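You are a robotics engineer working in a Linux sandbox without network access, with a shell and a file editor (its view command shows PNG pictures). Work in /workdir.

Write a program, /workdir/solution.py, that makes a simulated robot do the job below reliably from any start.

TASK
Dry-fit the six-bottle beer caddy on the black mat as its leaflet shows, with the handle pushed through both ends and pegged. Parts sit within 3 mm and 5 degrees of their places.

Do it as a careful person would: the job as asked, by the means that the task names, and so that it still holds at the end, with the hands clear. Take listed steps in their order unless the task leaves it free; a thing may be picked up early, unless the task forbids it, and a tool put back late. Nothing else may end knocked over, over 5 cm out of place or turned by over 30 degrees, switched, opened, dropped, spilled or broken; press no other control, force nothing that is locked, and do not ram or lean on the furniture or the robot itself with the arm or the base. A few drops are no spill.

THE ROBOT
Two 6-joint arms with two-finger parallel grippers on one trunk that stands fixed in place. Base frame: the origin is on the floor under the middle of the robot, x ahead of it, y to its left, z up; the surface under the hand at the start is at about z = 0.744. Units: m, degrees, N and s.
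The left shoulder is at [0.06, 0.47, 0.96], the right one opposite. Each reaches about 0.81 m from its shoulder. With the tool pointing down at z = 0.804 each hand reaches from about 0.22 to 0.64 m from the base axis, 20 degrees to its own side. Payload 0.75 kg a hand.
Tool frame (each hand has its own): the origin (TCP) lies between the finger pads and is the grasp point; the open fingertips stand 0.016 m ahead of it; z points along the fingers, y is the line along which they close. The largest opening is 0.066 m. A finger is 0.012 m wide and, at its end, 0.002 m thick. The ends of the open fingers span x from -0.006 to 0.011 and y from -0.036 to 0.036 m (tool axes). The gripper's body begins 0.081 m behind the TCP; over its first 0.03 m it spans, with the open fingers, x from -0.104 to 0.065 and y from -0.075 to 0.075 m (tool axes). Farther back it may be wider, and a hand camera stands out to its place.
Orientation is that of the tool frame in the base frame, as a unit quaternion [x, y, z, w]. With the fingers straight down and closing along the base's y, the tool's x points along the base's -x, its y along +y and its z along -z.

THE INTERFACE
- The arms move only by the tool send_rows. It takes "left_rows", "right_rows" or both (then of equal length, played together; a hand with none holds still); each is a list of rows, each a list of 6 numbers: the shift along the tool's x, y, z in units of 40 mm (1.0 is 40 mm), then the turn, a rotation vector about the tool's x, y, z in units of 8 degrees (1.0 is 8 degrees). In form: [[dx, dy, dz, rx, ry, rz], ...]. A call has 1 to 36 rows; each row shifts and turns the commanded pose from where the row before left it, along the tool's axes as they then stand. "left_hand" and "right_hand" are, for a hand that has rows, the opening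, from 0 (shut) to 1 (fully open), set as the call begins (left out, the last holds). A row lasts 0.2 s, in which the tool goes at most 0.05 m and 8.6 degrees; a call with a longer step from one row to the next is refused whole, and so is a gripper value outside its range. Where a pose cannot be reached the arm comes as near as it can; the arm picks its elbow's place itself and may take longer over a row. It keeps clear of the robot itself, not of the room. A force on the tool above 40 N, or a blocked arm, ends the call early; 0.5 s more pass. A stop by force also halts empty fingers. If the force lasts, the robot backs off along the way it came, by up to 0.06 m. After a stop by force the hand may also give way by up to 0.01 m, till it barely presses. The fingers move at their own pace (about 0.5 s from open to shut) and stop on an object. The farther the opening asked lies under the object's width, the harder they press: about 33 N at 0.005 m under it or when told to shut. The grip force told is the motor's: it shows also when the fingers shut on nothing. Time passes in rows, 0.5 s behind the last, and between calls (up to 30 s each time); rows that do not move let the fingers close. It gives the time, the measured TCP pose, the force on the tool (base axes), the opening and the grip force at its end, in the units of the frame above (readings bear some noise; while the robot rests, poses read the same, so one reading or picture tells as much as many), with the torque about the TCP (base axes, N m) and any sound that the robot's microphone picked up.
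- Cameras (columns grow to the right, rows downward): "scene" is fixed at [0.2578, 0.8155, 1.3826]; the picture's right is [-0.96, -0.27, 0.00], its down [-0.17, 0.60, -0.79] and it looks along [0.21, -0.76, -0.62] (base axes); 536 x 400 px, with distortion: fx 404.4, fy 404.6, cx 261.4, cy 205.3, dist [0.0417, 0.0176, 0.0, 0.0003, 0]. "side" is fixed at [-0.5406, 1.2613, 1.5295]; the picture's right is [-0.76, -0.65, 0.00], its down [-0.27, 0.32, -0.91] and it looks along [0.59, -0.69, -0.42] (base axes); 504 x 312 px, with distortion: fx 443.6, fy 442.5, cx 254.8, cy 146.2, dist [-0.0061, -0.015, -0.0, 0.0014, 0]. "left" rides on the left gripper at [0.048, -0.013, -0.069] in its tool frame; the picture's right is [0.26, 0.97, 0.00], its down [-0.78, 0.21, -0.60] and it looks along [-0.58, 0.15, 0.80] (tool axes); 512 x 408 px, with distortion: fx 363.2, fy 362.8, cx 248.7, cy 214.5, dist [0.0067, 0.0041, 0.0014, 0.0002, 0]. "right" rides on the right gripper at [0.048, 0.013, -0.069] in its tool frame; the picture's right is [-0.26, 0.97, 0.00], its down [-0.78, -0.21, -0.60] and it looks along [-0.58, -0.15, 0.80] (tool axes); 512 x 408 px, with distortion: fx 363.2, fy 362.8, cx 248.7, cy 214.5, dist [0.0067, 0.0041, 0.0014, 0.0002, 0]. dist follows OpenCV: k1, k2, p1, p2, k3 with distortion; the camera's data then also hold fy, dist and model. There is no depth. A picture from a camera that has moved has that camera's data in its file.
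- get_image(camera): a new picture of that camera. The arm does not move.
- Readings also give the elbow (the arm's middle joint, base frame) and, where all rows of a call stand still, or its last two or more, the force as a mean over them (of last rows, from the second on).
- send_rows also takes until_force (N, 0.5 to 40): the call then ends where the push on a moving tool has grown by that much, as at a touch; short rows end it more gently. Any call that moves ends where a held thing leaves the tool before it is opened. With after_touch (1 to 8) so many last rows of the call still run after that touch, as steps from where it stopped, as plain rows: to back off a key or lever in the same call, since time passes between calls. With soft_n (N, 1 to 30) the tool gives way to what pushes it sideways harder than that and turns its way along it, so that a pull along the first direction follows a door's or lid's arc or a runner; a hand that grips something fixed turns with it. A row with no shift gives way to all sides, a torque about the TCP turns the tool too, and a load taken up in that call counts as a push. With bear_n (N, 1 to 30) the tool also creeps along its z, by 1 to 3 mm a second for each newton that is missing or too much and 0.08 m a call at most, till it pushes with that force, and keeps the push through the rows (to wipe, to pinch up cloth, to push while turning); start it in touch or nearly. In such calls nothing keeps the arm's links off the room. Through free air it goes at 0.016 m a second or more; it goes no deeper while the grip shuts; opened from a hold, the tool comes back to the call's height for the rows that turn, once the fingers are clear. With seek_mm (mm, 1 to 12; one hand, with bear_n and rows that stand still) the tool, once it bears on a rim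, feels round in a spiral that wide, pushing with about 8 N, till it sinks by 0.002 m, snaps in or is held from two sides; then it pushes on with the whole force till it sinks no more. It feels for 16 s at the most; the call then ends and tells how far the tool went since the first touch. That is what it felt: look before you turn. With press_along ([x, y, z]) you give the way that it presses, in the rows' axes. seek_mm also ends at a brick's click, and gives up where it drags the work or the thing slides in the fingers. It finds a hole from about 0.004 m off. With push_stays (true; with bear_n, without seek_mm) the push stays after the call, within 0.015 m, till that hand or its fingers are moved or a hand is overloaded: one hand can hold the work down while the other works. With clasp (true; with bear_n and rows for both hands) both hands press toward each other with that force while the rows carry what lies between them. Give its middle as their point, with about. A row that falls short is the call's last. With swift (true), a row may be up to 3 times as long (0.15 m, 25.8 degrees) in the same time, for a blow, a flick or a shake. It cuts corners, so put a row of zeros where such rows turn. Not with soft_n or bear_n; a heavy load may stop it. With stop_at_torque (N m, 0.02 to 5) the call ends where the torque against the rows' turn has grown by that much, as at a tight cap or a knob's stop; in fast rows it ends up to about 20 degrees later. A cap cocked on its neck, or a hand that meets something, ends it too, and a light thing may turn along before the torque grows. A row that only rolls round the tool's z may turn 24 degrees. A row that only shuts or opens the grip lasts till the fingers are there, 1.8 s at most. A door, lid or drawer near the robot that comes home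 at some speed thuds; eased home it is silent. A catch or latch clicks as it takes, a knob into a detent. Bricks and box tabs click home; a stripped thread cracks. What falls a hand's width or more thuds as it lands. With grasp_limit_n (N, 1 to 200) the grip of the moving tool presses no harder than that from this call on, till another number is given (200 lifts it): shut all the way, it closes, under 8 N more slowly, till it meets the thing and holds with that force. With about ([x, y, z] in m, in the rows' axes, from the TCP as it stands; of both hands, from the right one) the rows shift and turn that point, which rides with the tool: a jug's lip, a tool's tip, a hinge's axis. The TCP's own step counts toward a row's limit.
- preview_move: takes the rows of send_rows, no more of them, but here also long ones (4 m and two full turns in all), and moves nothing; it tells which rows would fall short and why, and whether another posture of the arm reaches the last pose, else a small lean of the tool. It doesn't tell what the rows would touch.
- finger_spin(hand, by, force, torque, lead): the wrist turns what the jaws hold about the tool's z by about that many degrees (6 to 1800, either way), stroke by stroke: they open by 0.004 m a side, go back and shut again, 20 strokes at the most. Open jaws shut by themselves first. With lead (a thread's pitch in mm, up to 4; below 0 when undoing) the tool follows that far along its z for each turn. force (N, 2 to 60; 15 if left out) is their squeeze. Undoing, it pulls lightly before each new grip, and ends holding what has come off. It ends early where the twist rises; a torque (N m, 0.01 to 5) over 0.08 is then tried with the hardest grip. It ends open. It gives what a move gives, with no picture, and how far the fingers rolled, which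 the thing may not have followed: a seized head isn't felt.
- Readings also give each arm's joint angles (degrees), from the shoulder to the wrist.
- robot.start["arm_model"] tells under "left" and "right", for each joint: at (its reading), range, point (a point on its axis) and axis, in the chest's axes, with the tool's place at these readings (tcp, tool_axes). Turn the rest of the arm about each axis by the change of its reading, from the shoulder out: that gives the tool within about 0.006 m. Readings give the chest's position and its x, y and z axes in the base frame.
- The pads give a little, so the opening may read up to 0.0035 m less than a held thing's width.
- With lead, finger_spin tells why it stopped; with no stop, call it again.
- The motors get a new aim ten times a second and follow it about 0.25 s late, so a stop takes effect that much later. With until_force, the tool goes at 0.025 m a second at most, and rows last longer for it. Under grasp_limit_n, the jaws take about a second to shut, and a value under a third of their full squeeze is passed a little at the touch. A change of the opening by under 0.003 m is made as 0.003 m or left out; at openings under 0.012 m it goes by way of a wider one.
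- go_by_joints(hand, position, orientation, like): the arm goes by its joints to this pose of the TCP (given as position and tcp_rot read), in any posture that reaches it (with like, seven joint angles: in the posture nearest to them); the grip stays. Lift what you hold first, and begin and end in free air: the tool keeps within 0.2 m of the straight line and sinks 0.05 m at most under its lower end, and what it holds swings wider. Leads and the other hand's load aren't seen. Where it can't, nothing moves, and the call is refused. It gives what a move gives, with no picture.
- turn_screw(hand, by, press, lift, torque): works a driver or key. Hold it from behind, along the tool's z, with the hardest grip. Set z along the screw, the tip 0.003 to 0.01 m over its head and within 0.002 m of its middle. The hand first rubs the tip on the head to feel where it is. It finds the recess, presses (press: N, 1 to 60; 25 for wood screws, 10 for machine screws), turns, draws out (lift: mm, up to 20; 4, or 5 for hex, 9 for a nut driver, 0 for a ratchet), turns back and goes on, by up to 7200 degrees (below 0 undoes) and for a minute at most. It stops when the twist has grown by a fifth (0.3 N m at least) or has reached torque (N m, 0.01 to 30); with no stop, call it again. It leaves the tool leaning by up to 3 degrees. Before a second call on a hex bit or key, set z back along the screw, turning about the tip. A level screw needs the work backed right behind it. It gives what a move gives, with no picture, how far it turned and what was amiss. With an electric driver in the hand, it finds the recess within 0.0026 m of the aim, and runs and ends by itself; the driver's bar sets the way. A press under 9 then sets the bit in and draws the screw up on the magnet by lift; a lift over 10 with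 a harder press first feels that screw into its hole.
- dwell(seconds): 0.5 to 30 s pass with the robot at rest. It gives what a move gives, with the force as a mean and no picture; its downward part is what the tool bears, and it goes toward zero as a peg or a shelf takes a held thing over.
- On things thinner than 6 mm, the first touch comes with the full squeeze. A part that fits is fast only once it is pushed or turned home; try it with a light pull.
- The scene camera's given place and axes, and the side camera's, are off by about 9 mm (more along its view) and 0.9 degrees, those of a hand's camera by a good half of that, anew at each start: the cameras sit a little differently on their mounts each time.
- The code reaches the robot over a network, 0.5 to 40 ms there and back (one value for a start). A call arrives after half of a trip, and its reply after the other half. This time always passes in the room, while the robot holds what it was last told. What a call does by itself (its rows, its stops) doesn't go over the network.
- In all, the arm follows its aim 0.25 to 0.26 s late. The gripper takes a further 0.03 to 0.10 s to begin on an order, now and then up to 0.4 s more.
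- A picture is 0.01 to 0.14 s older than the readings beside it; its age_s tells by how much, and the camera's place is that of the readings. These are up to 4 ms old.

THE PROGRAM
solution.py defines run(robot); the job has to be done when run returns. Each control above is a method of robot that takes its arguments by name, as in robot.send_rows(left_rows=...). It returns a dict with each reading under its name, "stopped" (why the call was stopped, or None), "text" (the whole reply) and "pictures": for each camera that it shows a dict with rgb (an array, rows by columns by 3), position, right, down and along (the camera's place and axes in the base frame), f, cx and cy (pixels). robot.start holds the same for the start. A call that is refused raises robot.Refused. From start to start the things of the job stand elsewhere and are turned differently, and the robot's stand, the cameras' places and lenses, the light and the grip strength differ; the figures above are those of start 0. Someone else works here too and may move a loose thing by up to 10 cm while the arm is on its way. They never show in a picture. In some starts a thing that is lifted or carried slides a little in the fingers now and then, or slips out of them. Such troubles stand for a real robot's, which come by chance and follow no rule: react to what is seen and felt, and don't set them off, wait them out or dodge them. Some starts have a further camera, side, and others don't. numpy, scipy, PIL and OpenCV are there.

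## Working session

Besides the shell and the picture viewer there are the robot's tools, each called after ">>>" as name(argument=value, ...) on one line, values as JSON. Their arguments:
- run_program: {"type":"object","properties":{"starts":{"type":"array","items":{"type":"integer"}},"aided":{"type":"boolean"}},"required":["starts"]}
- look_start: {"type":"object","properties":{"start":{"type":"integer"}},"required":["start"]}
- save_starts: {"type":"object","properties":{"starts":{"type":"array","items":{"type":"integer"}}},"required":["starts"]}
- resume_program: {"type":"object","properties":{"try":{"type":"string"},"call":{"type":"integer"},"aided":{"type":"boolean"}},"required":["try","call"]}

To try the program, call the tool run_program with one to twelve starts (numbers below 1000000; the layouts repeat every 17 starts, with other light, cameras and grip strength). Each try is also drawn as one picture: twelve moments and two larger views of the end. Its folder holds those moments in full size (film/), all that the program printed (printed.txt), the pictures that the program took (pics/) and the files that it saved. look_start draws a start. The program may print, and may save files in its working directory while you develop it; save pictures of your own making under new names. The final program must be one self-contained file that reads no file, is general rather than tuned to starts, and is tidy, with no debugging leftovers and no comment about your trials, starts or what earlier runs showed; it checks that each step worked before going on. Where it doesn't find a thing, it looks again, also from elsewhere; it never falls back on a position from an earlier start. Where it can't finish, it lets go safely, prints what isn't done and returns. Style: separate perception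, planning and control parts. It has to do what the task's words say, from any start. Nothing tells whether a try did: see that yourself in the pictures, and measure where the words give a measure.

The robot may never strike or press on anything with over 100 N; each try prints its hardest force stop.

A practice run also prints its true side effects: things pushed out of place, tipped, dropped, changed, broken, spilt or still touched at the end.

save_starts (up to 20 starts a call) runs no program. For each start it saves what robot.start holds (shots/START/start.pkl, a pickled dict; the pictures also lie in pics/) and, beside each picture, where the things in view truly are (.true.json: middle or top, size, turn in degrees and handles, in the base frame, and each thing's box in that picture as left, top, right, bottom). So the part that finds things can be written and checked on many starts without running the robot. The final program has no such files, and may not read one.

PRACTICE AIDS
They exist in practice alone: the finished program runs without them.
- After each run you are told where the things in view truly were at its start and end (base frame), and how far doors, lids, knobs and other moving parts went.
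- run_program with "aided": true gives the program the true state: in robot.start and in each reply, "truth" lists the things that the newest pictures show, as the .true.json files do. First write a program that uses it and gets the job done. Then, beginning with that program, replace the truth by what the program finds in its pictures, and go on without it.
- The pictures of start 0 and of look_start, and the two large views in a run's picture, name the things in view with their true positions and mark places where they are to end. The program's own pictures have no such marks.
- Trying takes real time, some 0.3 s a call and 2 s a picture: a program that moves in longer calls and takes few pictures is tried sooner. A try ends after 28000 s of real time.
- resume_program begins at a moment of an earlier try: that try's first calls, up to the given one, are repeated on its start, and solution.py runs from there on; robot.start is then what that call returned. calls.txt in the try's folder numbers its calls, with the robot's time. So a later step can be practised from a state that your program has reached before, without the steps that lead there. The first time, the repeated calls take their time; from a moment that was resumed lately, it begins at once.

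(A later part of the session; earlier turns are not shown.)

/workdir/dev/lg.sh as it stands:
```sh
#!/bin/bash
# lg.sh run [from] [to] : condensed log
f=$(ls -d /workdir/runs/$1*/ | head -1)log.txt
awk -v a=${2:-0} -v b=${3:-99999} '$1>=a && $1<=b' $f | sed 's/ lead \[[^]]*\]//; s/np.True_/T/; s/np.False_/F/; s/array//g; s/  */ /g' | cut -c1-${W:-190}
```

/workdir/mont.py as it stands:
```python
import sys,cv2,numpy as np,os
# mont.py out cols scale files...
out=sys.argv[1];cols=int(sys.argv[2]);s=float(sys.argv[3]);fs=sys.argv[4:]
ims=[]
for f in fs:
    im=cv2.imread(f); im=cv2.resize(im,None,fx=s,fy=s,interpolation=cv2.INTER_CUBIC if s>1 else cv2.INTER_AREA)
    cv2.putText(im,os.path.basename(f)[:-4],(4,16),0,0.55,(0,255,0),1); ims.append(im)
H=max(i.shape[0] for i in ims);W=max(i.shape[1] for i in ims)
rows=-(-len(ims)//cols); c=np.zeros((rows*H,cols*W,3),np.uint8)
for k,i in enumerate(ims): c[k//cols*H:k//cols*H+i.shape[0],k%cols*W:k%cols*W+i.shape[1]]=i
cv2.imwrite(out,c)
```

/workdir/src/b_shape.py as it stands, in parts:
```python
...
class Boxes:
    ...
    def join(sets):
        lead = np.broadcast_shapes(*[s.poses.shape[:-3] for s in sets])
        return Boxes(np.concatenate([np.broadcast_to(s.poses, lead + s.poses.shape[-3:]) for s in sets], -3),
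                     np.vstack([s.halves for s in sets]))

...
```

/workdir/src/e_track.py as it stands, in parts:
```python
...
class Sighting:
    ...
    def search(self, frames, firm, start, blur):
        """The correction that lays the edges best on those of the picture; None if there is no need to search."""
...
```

View /workdir/v/a.jpg

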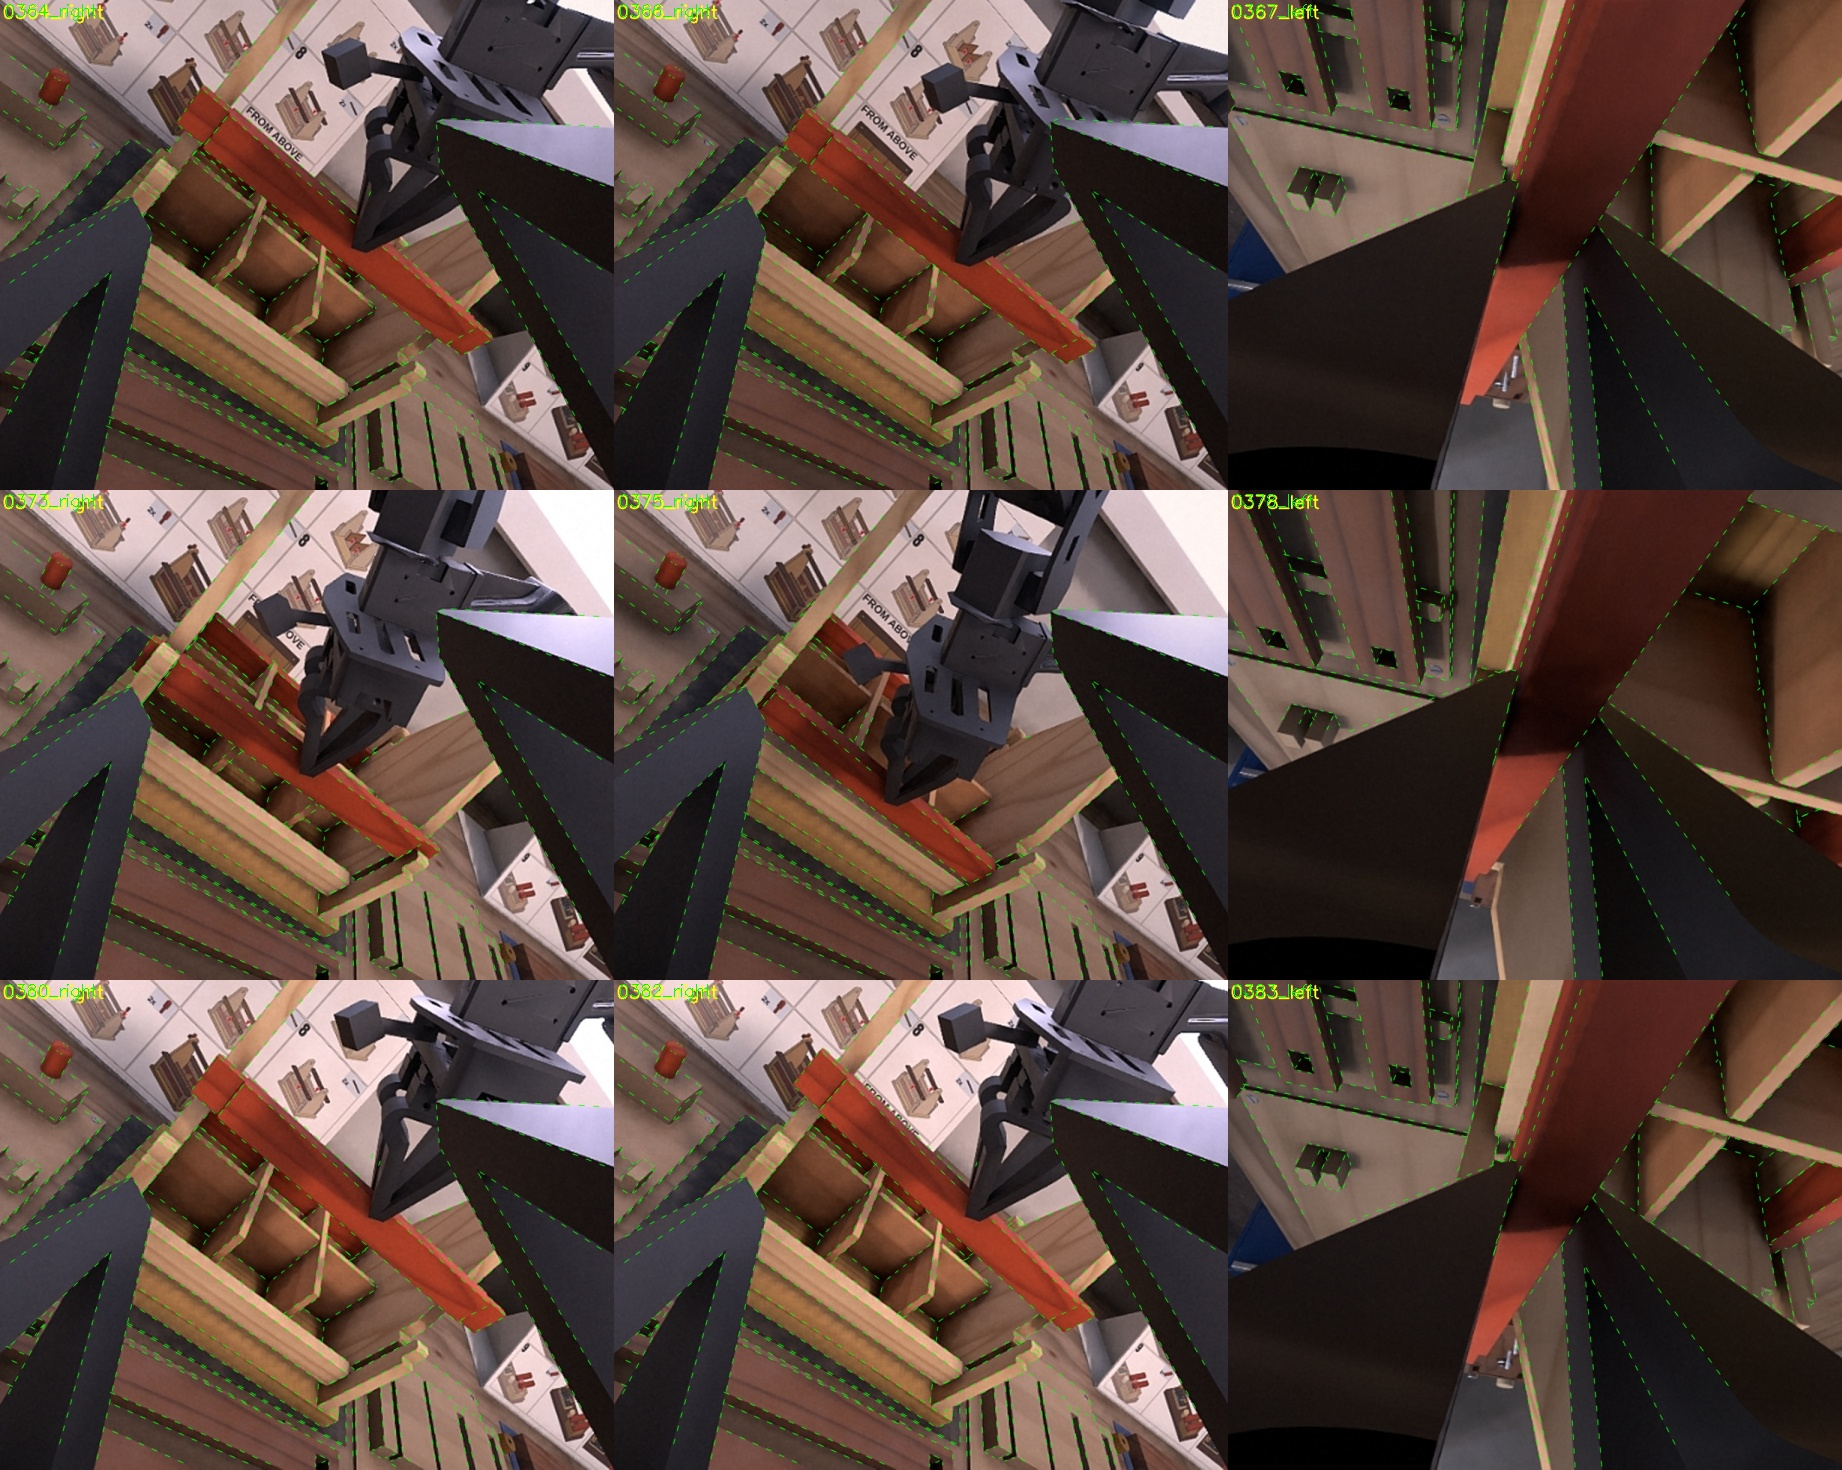

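```bash
cd /workdir && W=260 dev/lg.sh 020_start13 560 716 | grep "handle0" | grep -v "take\b.*tilt\|TROUBLE" | sed 's/^ *\([0-9]*\) *[0-9]* */\1 /; s/look -> \([a-z]*\).*\(handle0 [^ ]*\)[^|]*/\1 \2/' | cut -c1-120 | tr '\n' ';'; cd runs/020_start13/ov; python3 /workdir/mont.py /workdir/v/a.jpg 3 0.6 0565_right.jpg 0585_right.jpg 0670_right.jpg 0672_right.jpg 0679_left.jpg 0680_right.jpg; ls | awk -F_ '($1>=563 && $1<=567)||($1>=583&&$1<=587)||($1>=666&&$1<=676)' | tr '\n' ' '
```

```text
563 regain -> ('handle0', False);563 left handle0 297/0;565 regain -> ('handle0', True);565 left handle0 266/0.35| inhand [-1. 0.1 1;568 left handle0 277/0.36| inhand [-1. 0.1 1.3 -0. 0.5 0.3];570 left handle0 276/0;577 left handle0 275/0.36| inhand [-1.3 0.1 1;579 left handle0 274/0.33| inhand [-1.1 0.1 ;582 left handle0 275/0.36;585 regain -> ('handle0', True);585 right handle0 178/0.57;638 right handle0 818/0.35;640 right handle0 333/0.46;669 right handle0 730/0.50;671 right handle0 846/0.50;679 regain -> ('handle0', False);679 left handle0 457/0.38!| inhand [ 147.4 0. 116.2 -171.1 -0.5 -55. ];680 right handle0 548/0.68| inhand [ 147. -0.1 116.6 -171.7 0.2 -53.6];683 left handle0 383/0.25| inhand [ 92.5 0.2 164.4 -155.6 1.2 -89.3];685 regain -> ('handle0', False);685 left handle0 758/0.01!| inhand [ 92.5 0.2 164.4 -155.6 1.2 -89.3];692 right handle0 550/0.65| inhand [ 92.4 0.1 164.5 -157.9 1.3 -85.3];696 regain -> ('handle0', False);696 left handle0 408/0.31!| inhand [150.8 0.3 117.5 171.4 -1.4 49.1];697 right handle0 573/0.67| inhand [150.8 0.3 117.5 171.6 -1.4 48.5];701 regain -> ('handle0', False);701 left handle0 446/0.32!| inhand [117.6 0.2 156.3 164.5 -1.1 69.9];702 right handle0 574/0.65| inhand [117.5 0.2 156.4 164.4 -1.2 70. ];705 regain -> ('handle0', False);705 left handle0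 393/0.31!| inhand [ 138.8 -0.1 143.2 -168.4 0.6 -62.2];706 right handle0 571/0.67| inhand [ 138.9 -0.1 143.2 -168.9 0.4 -61.2];709 regain -> ('handle0', False);709 left handle0 440/0.37!| inhand [122.5 -0.1 164.4 164.9 -0.5 71.8];710 right handle0 572/0.54| inhand [122.2 -0.2 164.6 164.5 -1. 72.4];714 left handle0 409/0.48| inhand [ 124.5 -0.6 169.7 -164.5 -0.4 -71. ];716 regain -> ('handle0', False);716 left handle0 726/0.32!| inhand [ 124.7 -0.8 170.9 -163.9 -1. -70.7];0563_left.jpg 0563_regain.jpg 0565_left.jpg 0565_regain.jpg 0585_regain.jpg 0585_right.jpg 0587_right.jpg 0666_left.jpg 0669_right.jpg 0671_right.jpg [ WARN:0@0.005] global loadsave.cpp:275 findDecoder imread_('0565_right.jpg'): can't open/read file: check file path/integrity
Traceback (most recent call last):
  File "/workdir/mont.py", line 6, in <module>
    im=cv2.imread(f); im=cv2.resize(im,None,fx=s,fy=s,interpolation=cv2.INTER_CUBIC if s>1 else cv2.INTER_AREA)
                         ~~~~~~~~~~^^^^^^^^^^^^^^^^^^^^^^^^^^^^^^^^^^^^^^^^^^^^^^^^^^^^^^^^^^^^^^^^^^^^^^^^^^^^
cv2.error: OpenCV(4.12.0) /io/opencv/modules/imgproc/src/resize.cpp:4208: error: (-215:Assertion failed) !ssize.empty() in function 'resize'
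```

```bash
cd /workdir/runs/020_start13/ov; python3 /workdir/mont.py /workdir/v/a.jpg 3 0.55 0565_left.jpg 0585_right.jpg 0638_right.jpg 0669_right.jpg 0679_left.jpg 0714_left.jpg
```

```text
(no output)
```

View /workdir/v/a.jpg

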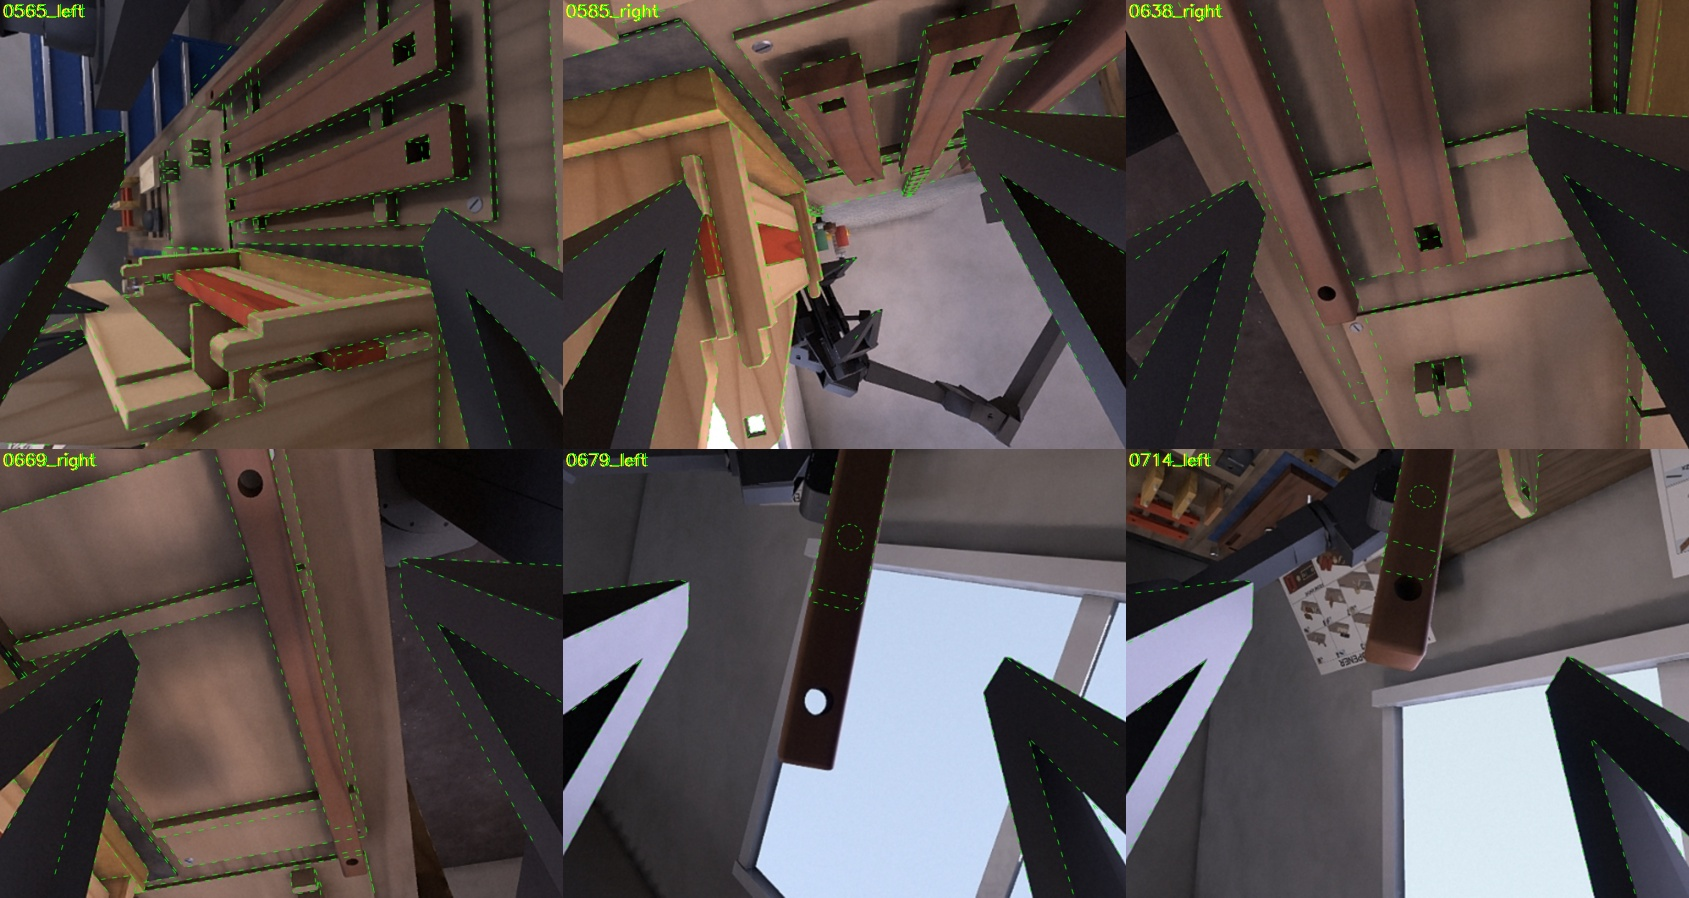

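```bash
cd /workdir && cat src/f_find.py | sed -n 1,150p; cat src/c_view.py | sed -n 1,190p
```

```text
# ---------------------------------------------------------------- perception: finding what is not where it was

class Marks:
    """Points spread evenly along the edges of a solid."""

    def __init__(self, edges, soft, count):
        lengths = norm(edges[:, 1] - edges[:, 0])
        ends = np.cumsum(lengths)
        at = (np.arange(count) + 0.5) * ends[-1] / count
        row = np.searchsorted(ends, at)
        along = unit(edges[row, 1] - edges[row, 0])
        self.point, self.step = edges[row, 1] - along * (ends[row] - at)[:, None], along * ends[-1] / count
        self.faces, self.soft = edges[row, 2:], soft[row]
        self.inner = self.point - 2.5 * MM * self.faces.sum(1)

    def shown(self, eyes):
        """For each place of an eye, the marks that are turned toward it."""
        first, second = (eyes @ face.T > np.sum(face * self.point, 1) for face in self.faces.transpose(1, 0, 2))
        return np.where(self.soft, first != second, first | second)


class Clue:
    """What one picture shows besides the things that are known."""

    CELL, FAR = 4, 5.0

    def __init__(self, picture, eye, screens, bodies=(), table=None):
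        """screens: boxes in whose outline nothing can be told; table: the pose of the table, if it is known."""
        self.picture, self.eye = picture, eye
        cells = np.dstack(np.meshgrid(*[np.arange(0, n, self.CELL) + self.CELL / 2 for n in picture.size]))
        ends = apply(eye, picture.rays(cells).reshape(-1, 3) * self.FAR)

        def depth(sets):
            shares = np.min([np.ones(len(ends)), *[boxes.entry(eye[:3, 3], ends) for boxes in sets]], 0)
            fine = np.kron(shares.reshape(cells.shape[:2]), np.ones((self.CELL, self.CELL)))
            return fine[:picture.size[1], :picture.size[0]].astype(np.float32) * self.FAR

        solids = [(body.shape, body.pose) for body in bodies] + ([] if table is None else [(TABLE_TOP, table)])
        screened = depth([screens])
        self.depth = np.minimum(screened, depth([shape.boxes.at(pose) for shape, pose in solids]))
        unknown = ((screened > self.depth) | (screened == self.FAR)).astype(np.uint8)
        if solids:
            known = Stretches(picture, eye, solids, range(len(solids)), screens, margin=-5)
            halves = known.normal[:, ::-1] * [0.5, -0.5] * known.length[:, None]
            cv2.polylines(unknown, np.round(np.stack([known.pixel - halves, known.pixel + halves], 1)).astype(np.int32), False, 0, 3)
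        self.edges, self.unknown = Edges(picture.edges.strength * unknown, picture.edges.angle), unknown > 0
        painted = depth([body.boxes.grown(2 * MM) for body in bodies if body.kind and body.kind.red])
        self.red = np.where((painted <= self.depth) & (painted < self.FAR), np.minimum(picture.redness, 0), picture.redness)

    def pixels(self, points):
        """The pixels of points in the camera's axes, their indices, and whether the points are in sight."""
        pixels = self.picture.project(points)
        u, v = np.moveaxis(np.clip(pixels + 0.5, 0, self.picture.size - 1).astype(np.int32), -1, 0)
        clear = (points[..., 2] > 0.03) & (points[..., 2] < self.depth[v, u] * 1.02 + 4 * MM)
        return pixels, (v, u), clear & self.picture.inside(pixels)

    def score(self, marks, poses, blur, red=None):
        return np.concatenate([self.weigh(marks, some, blur, red)[0] for some in np.array_split(poses, len(poses) // 500 + 1)])

    def weigh(self, marks, poses, blur, red):
        """For each pose of a solid: how much edge (pixels) speaks for it, less what speaks against it, and how much is in sight."""
        to_camera = inv(self.eye) @ poses
        turns, places = to_camera[:, :3, :3].transpose(0, 2, 1), to_camera[:, None, :3, 3]
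        shown = marks.shown(inv(to_camera)[:, :3, 3])
        points = (marks.point @ turns + places)[shown]
        pixels, index, clear = self.pixels(points)
        clear &= self.unknown[index]
        shown[shown], points, pixels = clear, points[clear], pixels[clear]
        steps = (marks.step @ turns)[shown]
        steps = (steps[:, :2] - points[:, :2] * steps[:, 2:] / points[:, 2:]) / points[:, 2:] * self.picture.focal
        values = self.edges.near(pixels, self.edges.layers(steps[:, ::-1] * [1, -1]), blur) - 0.2
        if red is not None:
            colour = self.red[self.pixels((marks.inner @ turns + places)[shown])[1]]
            values += 0.5 * colour if red else -0.5 * np.maximum(colour, 0)
        return [np.bincount(np.nonzero(shown)[0], weights * norm(steps), len(poses)) for weights in (values, 1)]

    def guesses(self, marks, turns, red, rng):
        """Poses, with these turns up to a heading, that lay some mark on some edge and rest about on what lies behind."""
        weights = self.edges.strength ** 2 * (self.depth < self.FAR)
        if red:
            weights = weights * np.maximum(cv2.dilate(self.red, np.ones((5, 5))), 0.002)
        count = len(turns)
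        v, u = np.divmod(np.searchsorted(np.cumsum(weights, dtype=float), rng.random(count) * weights.sum(dtype=float) * 0.9999), weights.shape[1])
        along = np.c_[-np.sin(self.edges.angle[v, u]), np.cos(self.edges.angle[v, u])]
        ray, beside = (self.picture.rays(np.c_[u, v] + step) @ self.eye[:3, :3].T for step in (0.0, along))
        plane, mark = np.cross(ray, beside), rng.integers(len(marks.point), size=count)
        point, step = (np.einsum("nij,nj->ni", turns, column[mark]) for column in (marks.point, marks.step))
        a, b = np.sum(plane[:, :2] * step[:, :2], 1), plane[:, 1] * step[:, 0] - plane[:, 0] * step[:, 1]
        either = np.arccos(np.clip(-plane[:, 2] * step[:, 2] / np.maximum(np.hypot(a, b), 1e-15), -1, 1))
        swing = rz(np.where(np.hypot(a, b) > 1e-12, np.arctan2(b, a) + either * rng.choice([-1, 1], count), rng.uniform(0, 7, count)))
        rise = point[:, 2] - (turns[:, 2] @ marks.point.T).min(1) + rng.normal(0, 12 * MM, count) * (rng.random(count) < 0.4)
        places = self.eye[:3, 3] + ray * (self.depth[v, u] - rise / np.maximum(-ray[:, 2], 0.2))[:, None]
        return frame(swing @ turns, places - np.einsum("nij,nj->ni", swing, point))


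class Finder:
    """Searches pictures for a part, in whatever pose it lies."""

    def __init__(self, world, sightings, refuted=()):
        """refuted: places at which the part has been looked for in vain."""
        self.world, self.rng = world, np.random.default_rng()
        bodies, bench = [body for body in world.present() if not isinstance(body.parent, Hand)], world.bench.pose
        self.ground = Boxes.join([TABLE.at(bench), *[body.boxes for body in bodies]])
        self.clues = [Clue(each.picture, bench @ each.eye, Boxes.join([each.screens, SURROUNDINGS]).at(bench), bodies, bench)
                      for each in sightings]
        self.close = [clue for clue, each in zip(self.clues, sightings) if each.name in HANDS]
        self.refuted = refuted

    def turns(self, part, count):
        """Turns in which the part may have come to rest: as it was, on one of its sides, or leaning."""
        size = part.shape.high - part.shape.low
        sides = np.array([ry(-90 * DEG), ry(90 * DEG), rx(90 * DEG), rx(-90 * DEG), np.eye(3), rx(np.pi), part.pose[:3, :3]])
        odds = np.r_[np.repeat(1 / size, 2), np.sum(1 / size)]
        leans = self.rng.normal(0, 20 * DEG, (count, 3)) * (self.rng.random((count, 3)) < 0.25)
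        return sides[self.rng.choice(7, count, p=odds / odds.sum())] @ Rotation.from_rotvec(leans).as_matrix()

    def score(self, part, marks, poses, blur):
        """What the pictures say for each pose; less if the part would float or stick in something."""
        score = sum(clue.score(marks, poses, blur, part.kind.red) for clue in self.clues)
        for place in self.refuted:
            score[norm(poses[:, :3, 3] - place) < 0.3 * part.shape.radius + 10 * MM] = 0
        rows, boxes = score > 0, part.shape.boxes
        core = [np.argmax(np.prod(boxes.halves, 1))]
        floating = np.maximum(boxes.at(poses[rows]).clearance(self.ground, 30 * MM), 0)
        sunk = Boxes(boxes.poses[core], boxes.halves[core]).at(poses[rows]).clearance(self.ground, 0)
        score[rows] /= 1 + (floating / (12 * MM)) ** 2 + (sunk / (8 * MM)) ** 2
        return score

    def witnesses(self, part, pose):
        """The places of the hand cameras that have seen a part plainly at a pose."""
        marks = Marks(part.shape.edges, part.shape.soft, 300)
        weighed = [(clue, *np.ravel(clue.weigh(marks, pose[None], 2.5, part.kind.red))) for clue in self.close]
        return [clue.eye[:3, 3] for clue, score, amount in weighed if score > max(0.22 * amount, 400 * part.shape.radius + 25)]

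    def best(self, part):
        """The pose for which the pictures speak most, and by how much (pixels of edge)."""
        shape, rng = part.shape, self.rng
        marks, poses = Marks(shape.edges, shape.soft, 130), []
        for clue in self.clues:
            guesses = clue.guesses(marks, self.turns(part, 5000), part.kind.red, rng)
            poses.append(guesses[np.argsort(-clue.score(marks, guesses, 4, part.kind.red))[:150]])
        poses = np.concatenate([*poses, part.pose[None]])
        scores = self.score(part, marks, poses, 4)
        size = shape.high - shape.low
        stride = np.r_[4 * MM + 0.06 * size, 12 * MM / np.sqrt(np.sum(size ** 2) - size ** 2)]
        for kept, blur, share in ((100, 4, 1), (70, 4, 1), (50, 4, 0.7), (30, 2.5, 0.6), (20, 2.5, 0.5), (12, 2.5, 0.3),
                                  (8, 1.5, 0.3), (6, 1.5, 0.2), (4, 1.5, 0.15), (3, 1.5, 0.1)):
            poses = poses[np.argsort(-scores)[:kept]]


# ---------------------------------------------------------------- perception: one picture

class Picture:
    """A camera picture with its lens, and what can be measured in it."""

    def __init__(self, data):
        self.rgb = np.asarray(data["rgb"], np.float32)
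        self.size = np.array(self.rgb.shape[1::-1])
        self.given = np.array([[data["f"], data.get("fy", data["f"])], [data["cx"], data["cy"]]], float)
        self.focal, self.centre = self.given
        self.dist = np.array(data.get("dist", np.zeros(5)), float)
        axes = np.c_[data["right"], data["down"], data["along"]]
        self.told = frame(Rotation.from_matrix(axes).as_matrix(), data["position"])
        self.smooth = cv2.GaussianBlur(self.rgb, (0, 0), 0.6)

    def set_lens(self, errors):
        self.focal, self.centre = self.given[0] * (1 + errors[0]), self.given[1] + errors[1:]

    def project(self, points):
        """Pixels of points given in the camera's axes."""
        xy = np.clip(points[..., :2] / np.maximum(points[..., 2:], 1e-3), -2, 2)
        x, y = xy[..., 0], xy[..., 1]
        k1, k2, p1, p2, k3 = self.dist
        r2 = x * x + y * y
        radial = 1 + np.minimum(r2, 1.2) * (k1 + np.minimum(r2, 1.2) * (k2 + np.minimum(r2, 1.2) * k3))
        u = x * radial + 2 * p1 * x * y + p2 * (r2 + 2 * x * x)
        v = y * radial + p1 * (r2 + 2 * y * y) + 2 * p2 * x * y
        return np.stack([u, v], -1) * self.focal + self.centre

    def rays(self, pixels):
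        """Directions, in the camera's axes, in which pixels look."""
        ray = np.concatenate([(pixels - self.centre) / self.focal, np.ones_like(pixels[..., :1])], -1)
        for _ in range(4):
            ray[..., :2] += (pixels - self.project(ray)) / self.focal
        return ray

    def inside(self, pixels, margin=3):
        return np.all((pixels >= margin) & (pixels <= self.size - 1 - margin), -1)

    def flow(self, points):
        """How pixels move with points (camera's axes): n x 2 x 3."""
        out = np.zeros((len(points), 2, 3))
        out[:, 0, 0] = out[:, 1, 1] = 1
        out[:, :, 2] = -points[:, :2] / points[:, 2:]
        return out * self.focal[:, None] / points[:, 2, None, None]

    def sample(self, pixels, image=None):
        image = self.smooth if image is None else image
        flat = pixels.reshape(-1, 2).astype(np.float32)
        flat = np.vstack([flat, np.zeros((-len(flat) % 256 + 256, 2), np.float32)]).reshape(-1, 256, 2)
        out = cv2.remap(image, flat, None, cv2.INTER_LINEAR, borderMode=cv2.BORDER_REPLICATE)
        out = out.reshape(flat.shape[0] * 256, -1)
        return out[:pixels.size // 2].reshape(*pixels.shape[:-1], out.shape[1])

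    def steps(self, pixels, normals, lengths, reach):
        """Colour steps across short stretches of edge: offsets (n x k) and how telling each is."""
        across = np.arange(-reach - 2, reach + 2.01, 0.5)
        along = np.linspace(-0.4, 0.4, 7)[:, None] * lengths[:, None, None]
        tangents = normals[:, ::-1] * [1, -1]
        grid = (pixels[:, None, None] + along[..., None] * tangents[:, None, None]
                + across[:, None] * normals[:, None, None])
        colour = self.sample(grid).mean(1)
        rise = norm(colour[:, 2:] - colour[:, :-2])
        strength = rise / (12 + 0.25 * norm(colour[:, 1:-1]))
        a, b, c = rise[:, :-2], rise[:, 1:-1], rise[:, 2:]
        peak = np.where((b > a) & (b >= c), strength[:, 1:-1], 0)
        offset = across[2:-2] + 0.25 * (a - c) / np.minimum(a - 2 * b + c, -1e-6)
        best = np.argsort(-peak, 1)[:, :max(3, int(reach * 0.7))]
        peak = np.take_along_axis(peak, best, 1)
        return np.take_along_axis(offset, best, 1), peak ** 2 / (peak ** 2 + 0.1 ** 2)

    @cached_property
    def edges(self):
        image = cv2.GaussianBlur(self.rgb, (0, 0), 0.9)
        gx, gy = (cv2.Sobel(image, -1, *d, scale=0.125) for d in ((1, 0), (0, 1)))
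        xx, yy, xy = (cv2.GaussianBlur(np.sum(g, 2), (0, 0), 0.8) for g in (gx * gx, gy * gy, gx * gy))
        angle = 0.5 * np.arctan2(2 * xy, xx - yy)
        rise = np.sqrt(np.hypot(xx - yy, 2 * xy))
        pixels = np.dstack(np.meshgrid(*[np.arange(n, dtype=np.float32) for n in self.size]))
        step = np.dstack([np.cos(angle), np.sin(angle)])
        ridge = np.all([rise >= cv2.remap(rise, pixels + s * step, None, cv2.INTER_LINEAR) for s in (1, -1)], 0)
        strength = rise / (12 + 0.25 * norm(image))
        return Edges(ridge * strength ** 2 / (strength ** 2 + 0.09 ** 2), angle)

    @cached_property
    def redness(self):
        """From -1 to 1: whether a pixel has the red of the painted parts."""
        red, green, blue = np.moveaxis(np.log(self.smooth + 4), 2, 0)
        return np.clip((red - 1.5 * green + 0.5 * blue - 0.43) / 0.12, -1, 1)


class Edges:
    """The thin edges of a picture: their strength, and the direction of their normal."""

    TURNS = 8

    def __init__(self, strength, angle):
        self.strength, self.angle, self.maps = strength, angle, {}

    def layers(self, normals):
        return np.round(np.arctan2(normals[..., 1], normals[..., 0]) * self.TURNS / np.pi).astype(np.int32) % self.TURNS

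    def near(self, pixels, layers, blur):
        """How much more edge of a direction lies near each pixel than is usual there; nought outside the picture."""
        if blur not in self.maps:
            self.maps[blur] = np.array([self.layer(k * np.pi / self.TURNS, blur) for k in range(self.TURNS)])
        maps = self.maps[blur]
        u = np.clip(pixels[..., 0] + 1.5, 0, maps.shape[2] - 1).astype(np.int32)
        v = np.clip(pixels[..., 1] + 1.5, 0, maps.shape[1] - 1).astype(np.int32)
        return maps.ravel()[(layers * maps.shape[1] + v) * maps.shape[2] + u]

    def layer(self, angle, blur):
        along = self.strength * np.exp((np.cos(2 * (self.angle - angle)) - 1) * 7)
        near = cv2.GaussianBlur(along.astype(np.float32), (0, 0), blur) * blur * 2.3
        near = near / (0.7 + 0.3 * near)
        return np.pad(near - 0.7 * cv2.blur(near, (41, 41)), 1)


class Stretches:
    """The short stretches of edge that solids show to a camera."""

    def __init__(self, picture, camera, solids, wanted, screens, spacing=12, margin=3):
        """solids: (shape, pose) pairs; wanted: whose edges to take; screens: boxes that also hide things."""
        eye = camera[:3, 3]
        parts = [self.cut(picture, camera, index, *solids[index], spacing, margin) for index in wanted]
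        self.owner, self.edge, self.point, self.pixel, self.normal, self.length, lift = (
            np.concatenate(column) for column in zip(*parts))
        probe = self.point + lift * 0.15 * MM
        back = unit(eye - probe)
        clear = np.isinf(screens.entry(eye, probe + back * 2 * MM))
        for index, (shape, pose) in enumerate(solids):
            rows = np.flatnonzero(clear & (norm(np.cross(back, apply(pose, shape.middle) - eye)) < shape.radius))
            if len(rows):
                ends = probe[rows] + back[rows] * np.where(self.owner[rows] == index, 0.4 * MM, 2 * MM)[:, None]
                clear[rows] = np.isinf(shape.entry(local(pose, eye), local(pose, ends)))
        self.keep(clear)

    @staticmethod
    def cut(picture, camera, index, shape, pose, spacing, margin):
        to_camera = inv(camera) @ pose
        sight = unit(local(pose, camera[:3, 3]) - shape.edges[:, :2].mean(1))
        facing = np.einsum("ij,ikj->ik", sight, shape.edges[:, 2:]) > 0
        outline = facing[:, 0] != facing[:, 1]
        edge = np.flatnonzero(np.where(shape.soft, outline, facing.any(1)))
        a, b = (apply(to_camera, shape.edges[edge, k]) for k in (0, 1))
        front = np.maximum(a[:, 2], b[:, 2]) > 0.03
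        edge, a, b = edge[front], a[front], b[front]
        cut = np.clip((0.02 - a[:, 2]) / np.where(a[:, 2] == b[:, 2], 1e-9, b[:, 2] - a[:, 2]), 0, 1)
        s0, s1 = np.where(a[:, 2] < 0.02, cut, 0), np.where(b[:, 2] < 0.02, cut, 1)
        p0, p1 = a + s0[:, None] * (b - a), a + s1[:, None] * (b - a)
        span = norm(p1[:, :2] / p1[:, 2:] - p0[:, :2] / p0[:, 2:]) * picture.focal[0]
        count = np.where(span > 3.5, np.ceil(span / spacing), 0).astype(int)
        row = np.repeat(np.arange(len(edge)), count)
        even = (np.arange(len(row)) - np.repeat(np.cumsum(count) - count, count) + 0.5) / count[row]
        true = even * p0[row, 2] / (even * p0[row, 2] + (1 - even) * p1[row, 2])
        point = p0[row] + true[:, None] * (p1 - p0)[row]
        pixel = picture.project(point)
        tangent = unit(picture.project(point + 1e-4 * unit(b - a)[row]) - pixel)
        ok = picture.inside(pixel, margin)
        row, edge = row[ok], edge[row[ok]]
        lift = unit(shape.edges[edge, 2] + shape.edges[edge, 3]) @ pose[:3, :3].T
        return (np.full(len(row), index), edge, apply(camera, point[ok]), pixel[ok],
                tangent[ok, ::-1] * [1, -1], span[row] / count[row], lift)

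    def __len__(self):
        return len(self.pixel)

    def add(self, **columns):
        vars(self).update(columns)

    def keep(self, mask):
        self.add(**{name: column[mask] for name, column in vars(self).items()})

    def crowded(self, within=2.5):
        """Marks stretches that run so close beside another that the picture merges them."""
        pairs = cKDTree(self.pixel).query_pairs(7, output_type="ndarray")
        i, j = pairs.T
        apart = np.abs(np.sum((self.pixel[j] - self.pixel[i]) * self.normal[i], 1))
        close = ((np.abs(np.sum(self.normal[i] * self.normal[j], 1)) > 0.96) & (apart < within) & (apart > 0.6))
        out = np.zeros(len(self.pixel), bool)
        out[pairs[close].ravel()] = True
        return out
```

```bash
cd /workdir && df -h . | tail -1; du -sh runs; du -sh runs/020_start13/*; python3 - <<'E'
import re,glob
for r in ('020_start7','020_start13','019_start7','019_start13'):
    cur=None;out=[]
    for l in open('runs/%s/log.txt'%r):
        m=re.search(r' fit (\w+) fitting \S+ (\w+)',l)
        if m: cur=m.groups()
        if 'fit ->' in l: cur=None
        m=re.search(r'look -> (\w+) ',l)
        if m and cur and m.group(1)==cur[1]:
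            k=re.search(cur[0]+r' (\S+)',l); out.append('%s:%s'%(cur[0][:5],k and k.group(1)))
    print(r,' '.join(out))
E
sed -n '/^class Shape/,/^def /p' src/b_shape.py | head -60
```

```text
/dev/vda        252G  3.9G   78G   5% /
2.2G	runs
20K	runs/020_start13/calls.txt
341M	runs/020_start13/ck
2.9M	runs/020_start13/film
1.4M	runs/020_start13/film.png
532K	runs/020_start13/joints.pkl
152K	runs/020_start13/log.txt
54M	runs/020_start13/ov
64M	runs/020_start13/pics
4.0K	runs/020_start13/printed.txt
156K	runs/020_start13/solution.py
020_start7 end_p:1123/0.47 pale_:730/0.43 pale_:706/0.64 red_s:657/0.54 pale_:739/0.68 pale_:728/0.71
020_start13 pale_:736/0.29 red_s:683/0.60 red_s:692/0.62 red_s:666/0.31 red_s:656/0.54 red_s:654/0.55 pale_:439/0.42 pale_:419/0.49 pale_:431/0.54 top_r:404/0.63 top_r:620/0.60 handl:739/0.05! handl:739/0.03! handl:728/0.16! handl:728/0.20!
019_start7 long_:1223/0.76 long_:908/0.64 long_:1452/0.56 pale_:796/0.61 pale_:794/0.63 pale_:795/0.63 pale_:781/0.68 pale_:790/0.67 pale_:808/0.64 pale_:802/0.68 pale_:812/0.67 pale_:805/0.68 pale_:800/0.68 pale_:793/0.65 pale_:771/0.61 pale_:746/0.60 pale_:709/0.66
019_start13 end_p:757/0.52
class Shape:
    """A solid made of prisms, with the edges that a camera may see of it."""

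    def __init__(self, prisms, marks=(), rounded=False, boxes=None):
        self.prisms = prisms
        self.boxes = boxes or Boxes.join([Boxes.around(p) for p in prisms])
        edges = np.vstack([p.edges() for p in prisms])
        self.low, self.high = edges[:, :2].min((0, 1)), edges[:, :2].max((0, 1))
        self.middle, self.radius = (self.low + self.high) / 2, norm(self.high - self.low) / 2
        if len(prisms) > 1:
            edges = edges[self.creased(edges)]
        self.edges = np.vstack([edges, *marks])
        bend = np.sum(self.edges[:, 2] * self.edges[:, 3], 1)
        self.soft = (bend > (0.6 if rounded else 0.85)) & (np.arange(len(bend)) < len(edges))

    def creased(self, edges):
        """Tells true edges from the seams between prisms."""
        across = np.cross(unit(edges[:, 1] - edges[:, 0]), edges[:, 2])
        angle = (np.arange(72) + 0.5)[:, None, None] * 5 * DEG
        ring = edges[:, :2].mean(1) + 2e-5 * (np.cos(angle) * edges[:, 2] + np.sin(angle) * across)
        filled = np.sum(self.distance(ring.reshape(-1, 3)).reshape(72, -1) < 0, 0)
        return (filled != 36) & (filled != 72)

    def distance(self, points):
        return np.min([p.distance(points) for p in self.prisms], 0)

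    def entry(self, eye, points):
        ray = points - eye
        ray = np.where(np.abs(ray) < 1e-12, 1e-12, ray)
        t0, t1 = (self.low - eye) / ray, (self.high - eye) / ray
        near = np.maximum(np.minimum(t0, t1).max(1), 0) <= np.minimum(np.maximum(t0, t1).min(1), 1)
        out = np.full(len(points), np.inf)
        if near.any():
            out[near] = np.min([p.entry(eye, points[near]) for p in self.prisms], 0)
        return out


def mirrored(half):
```

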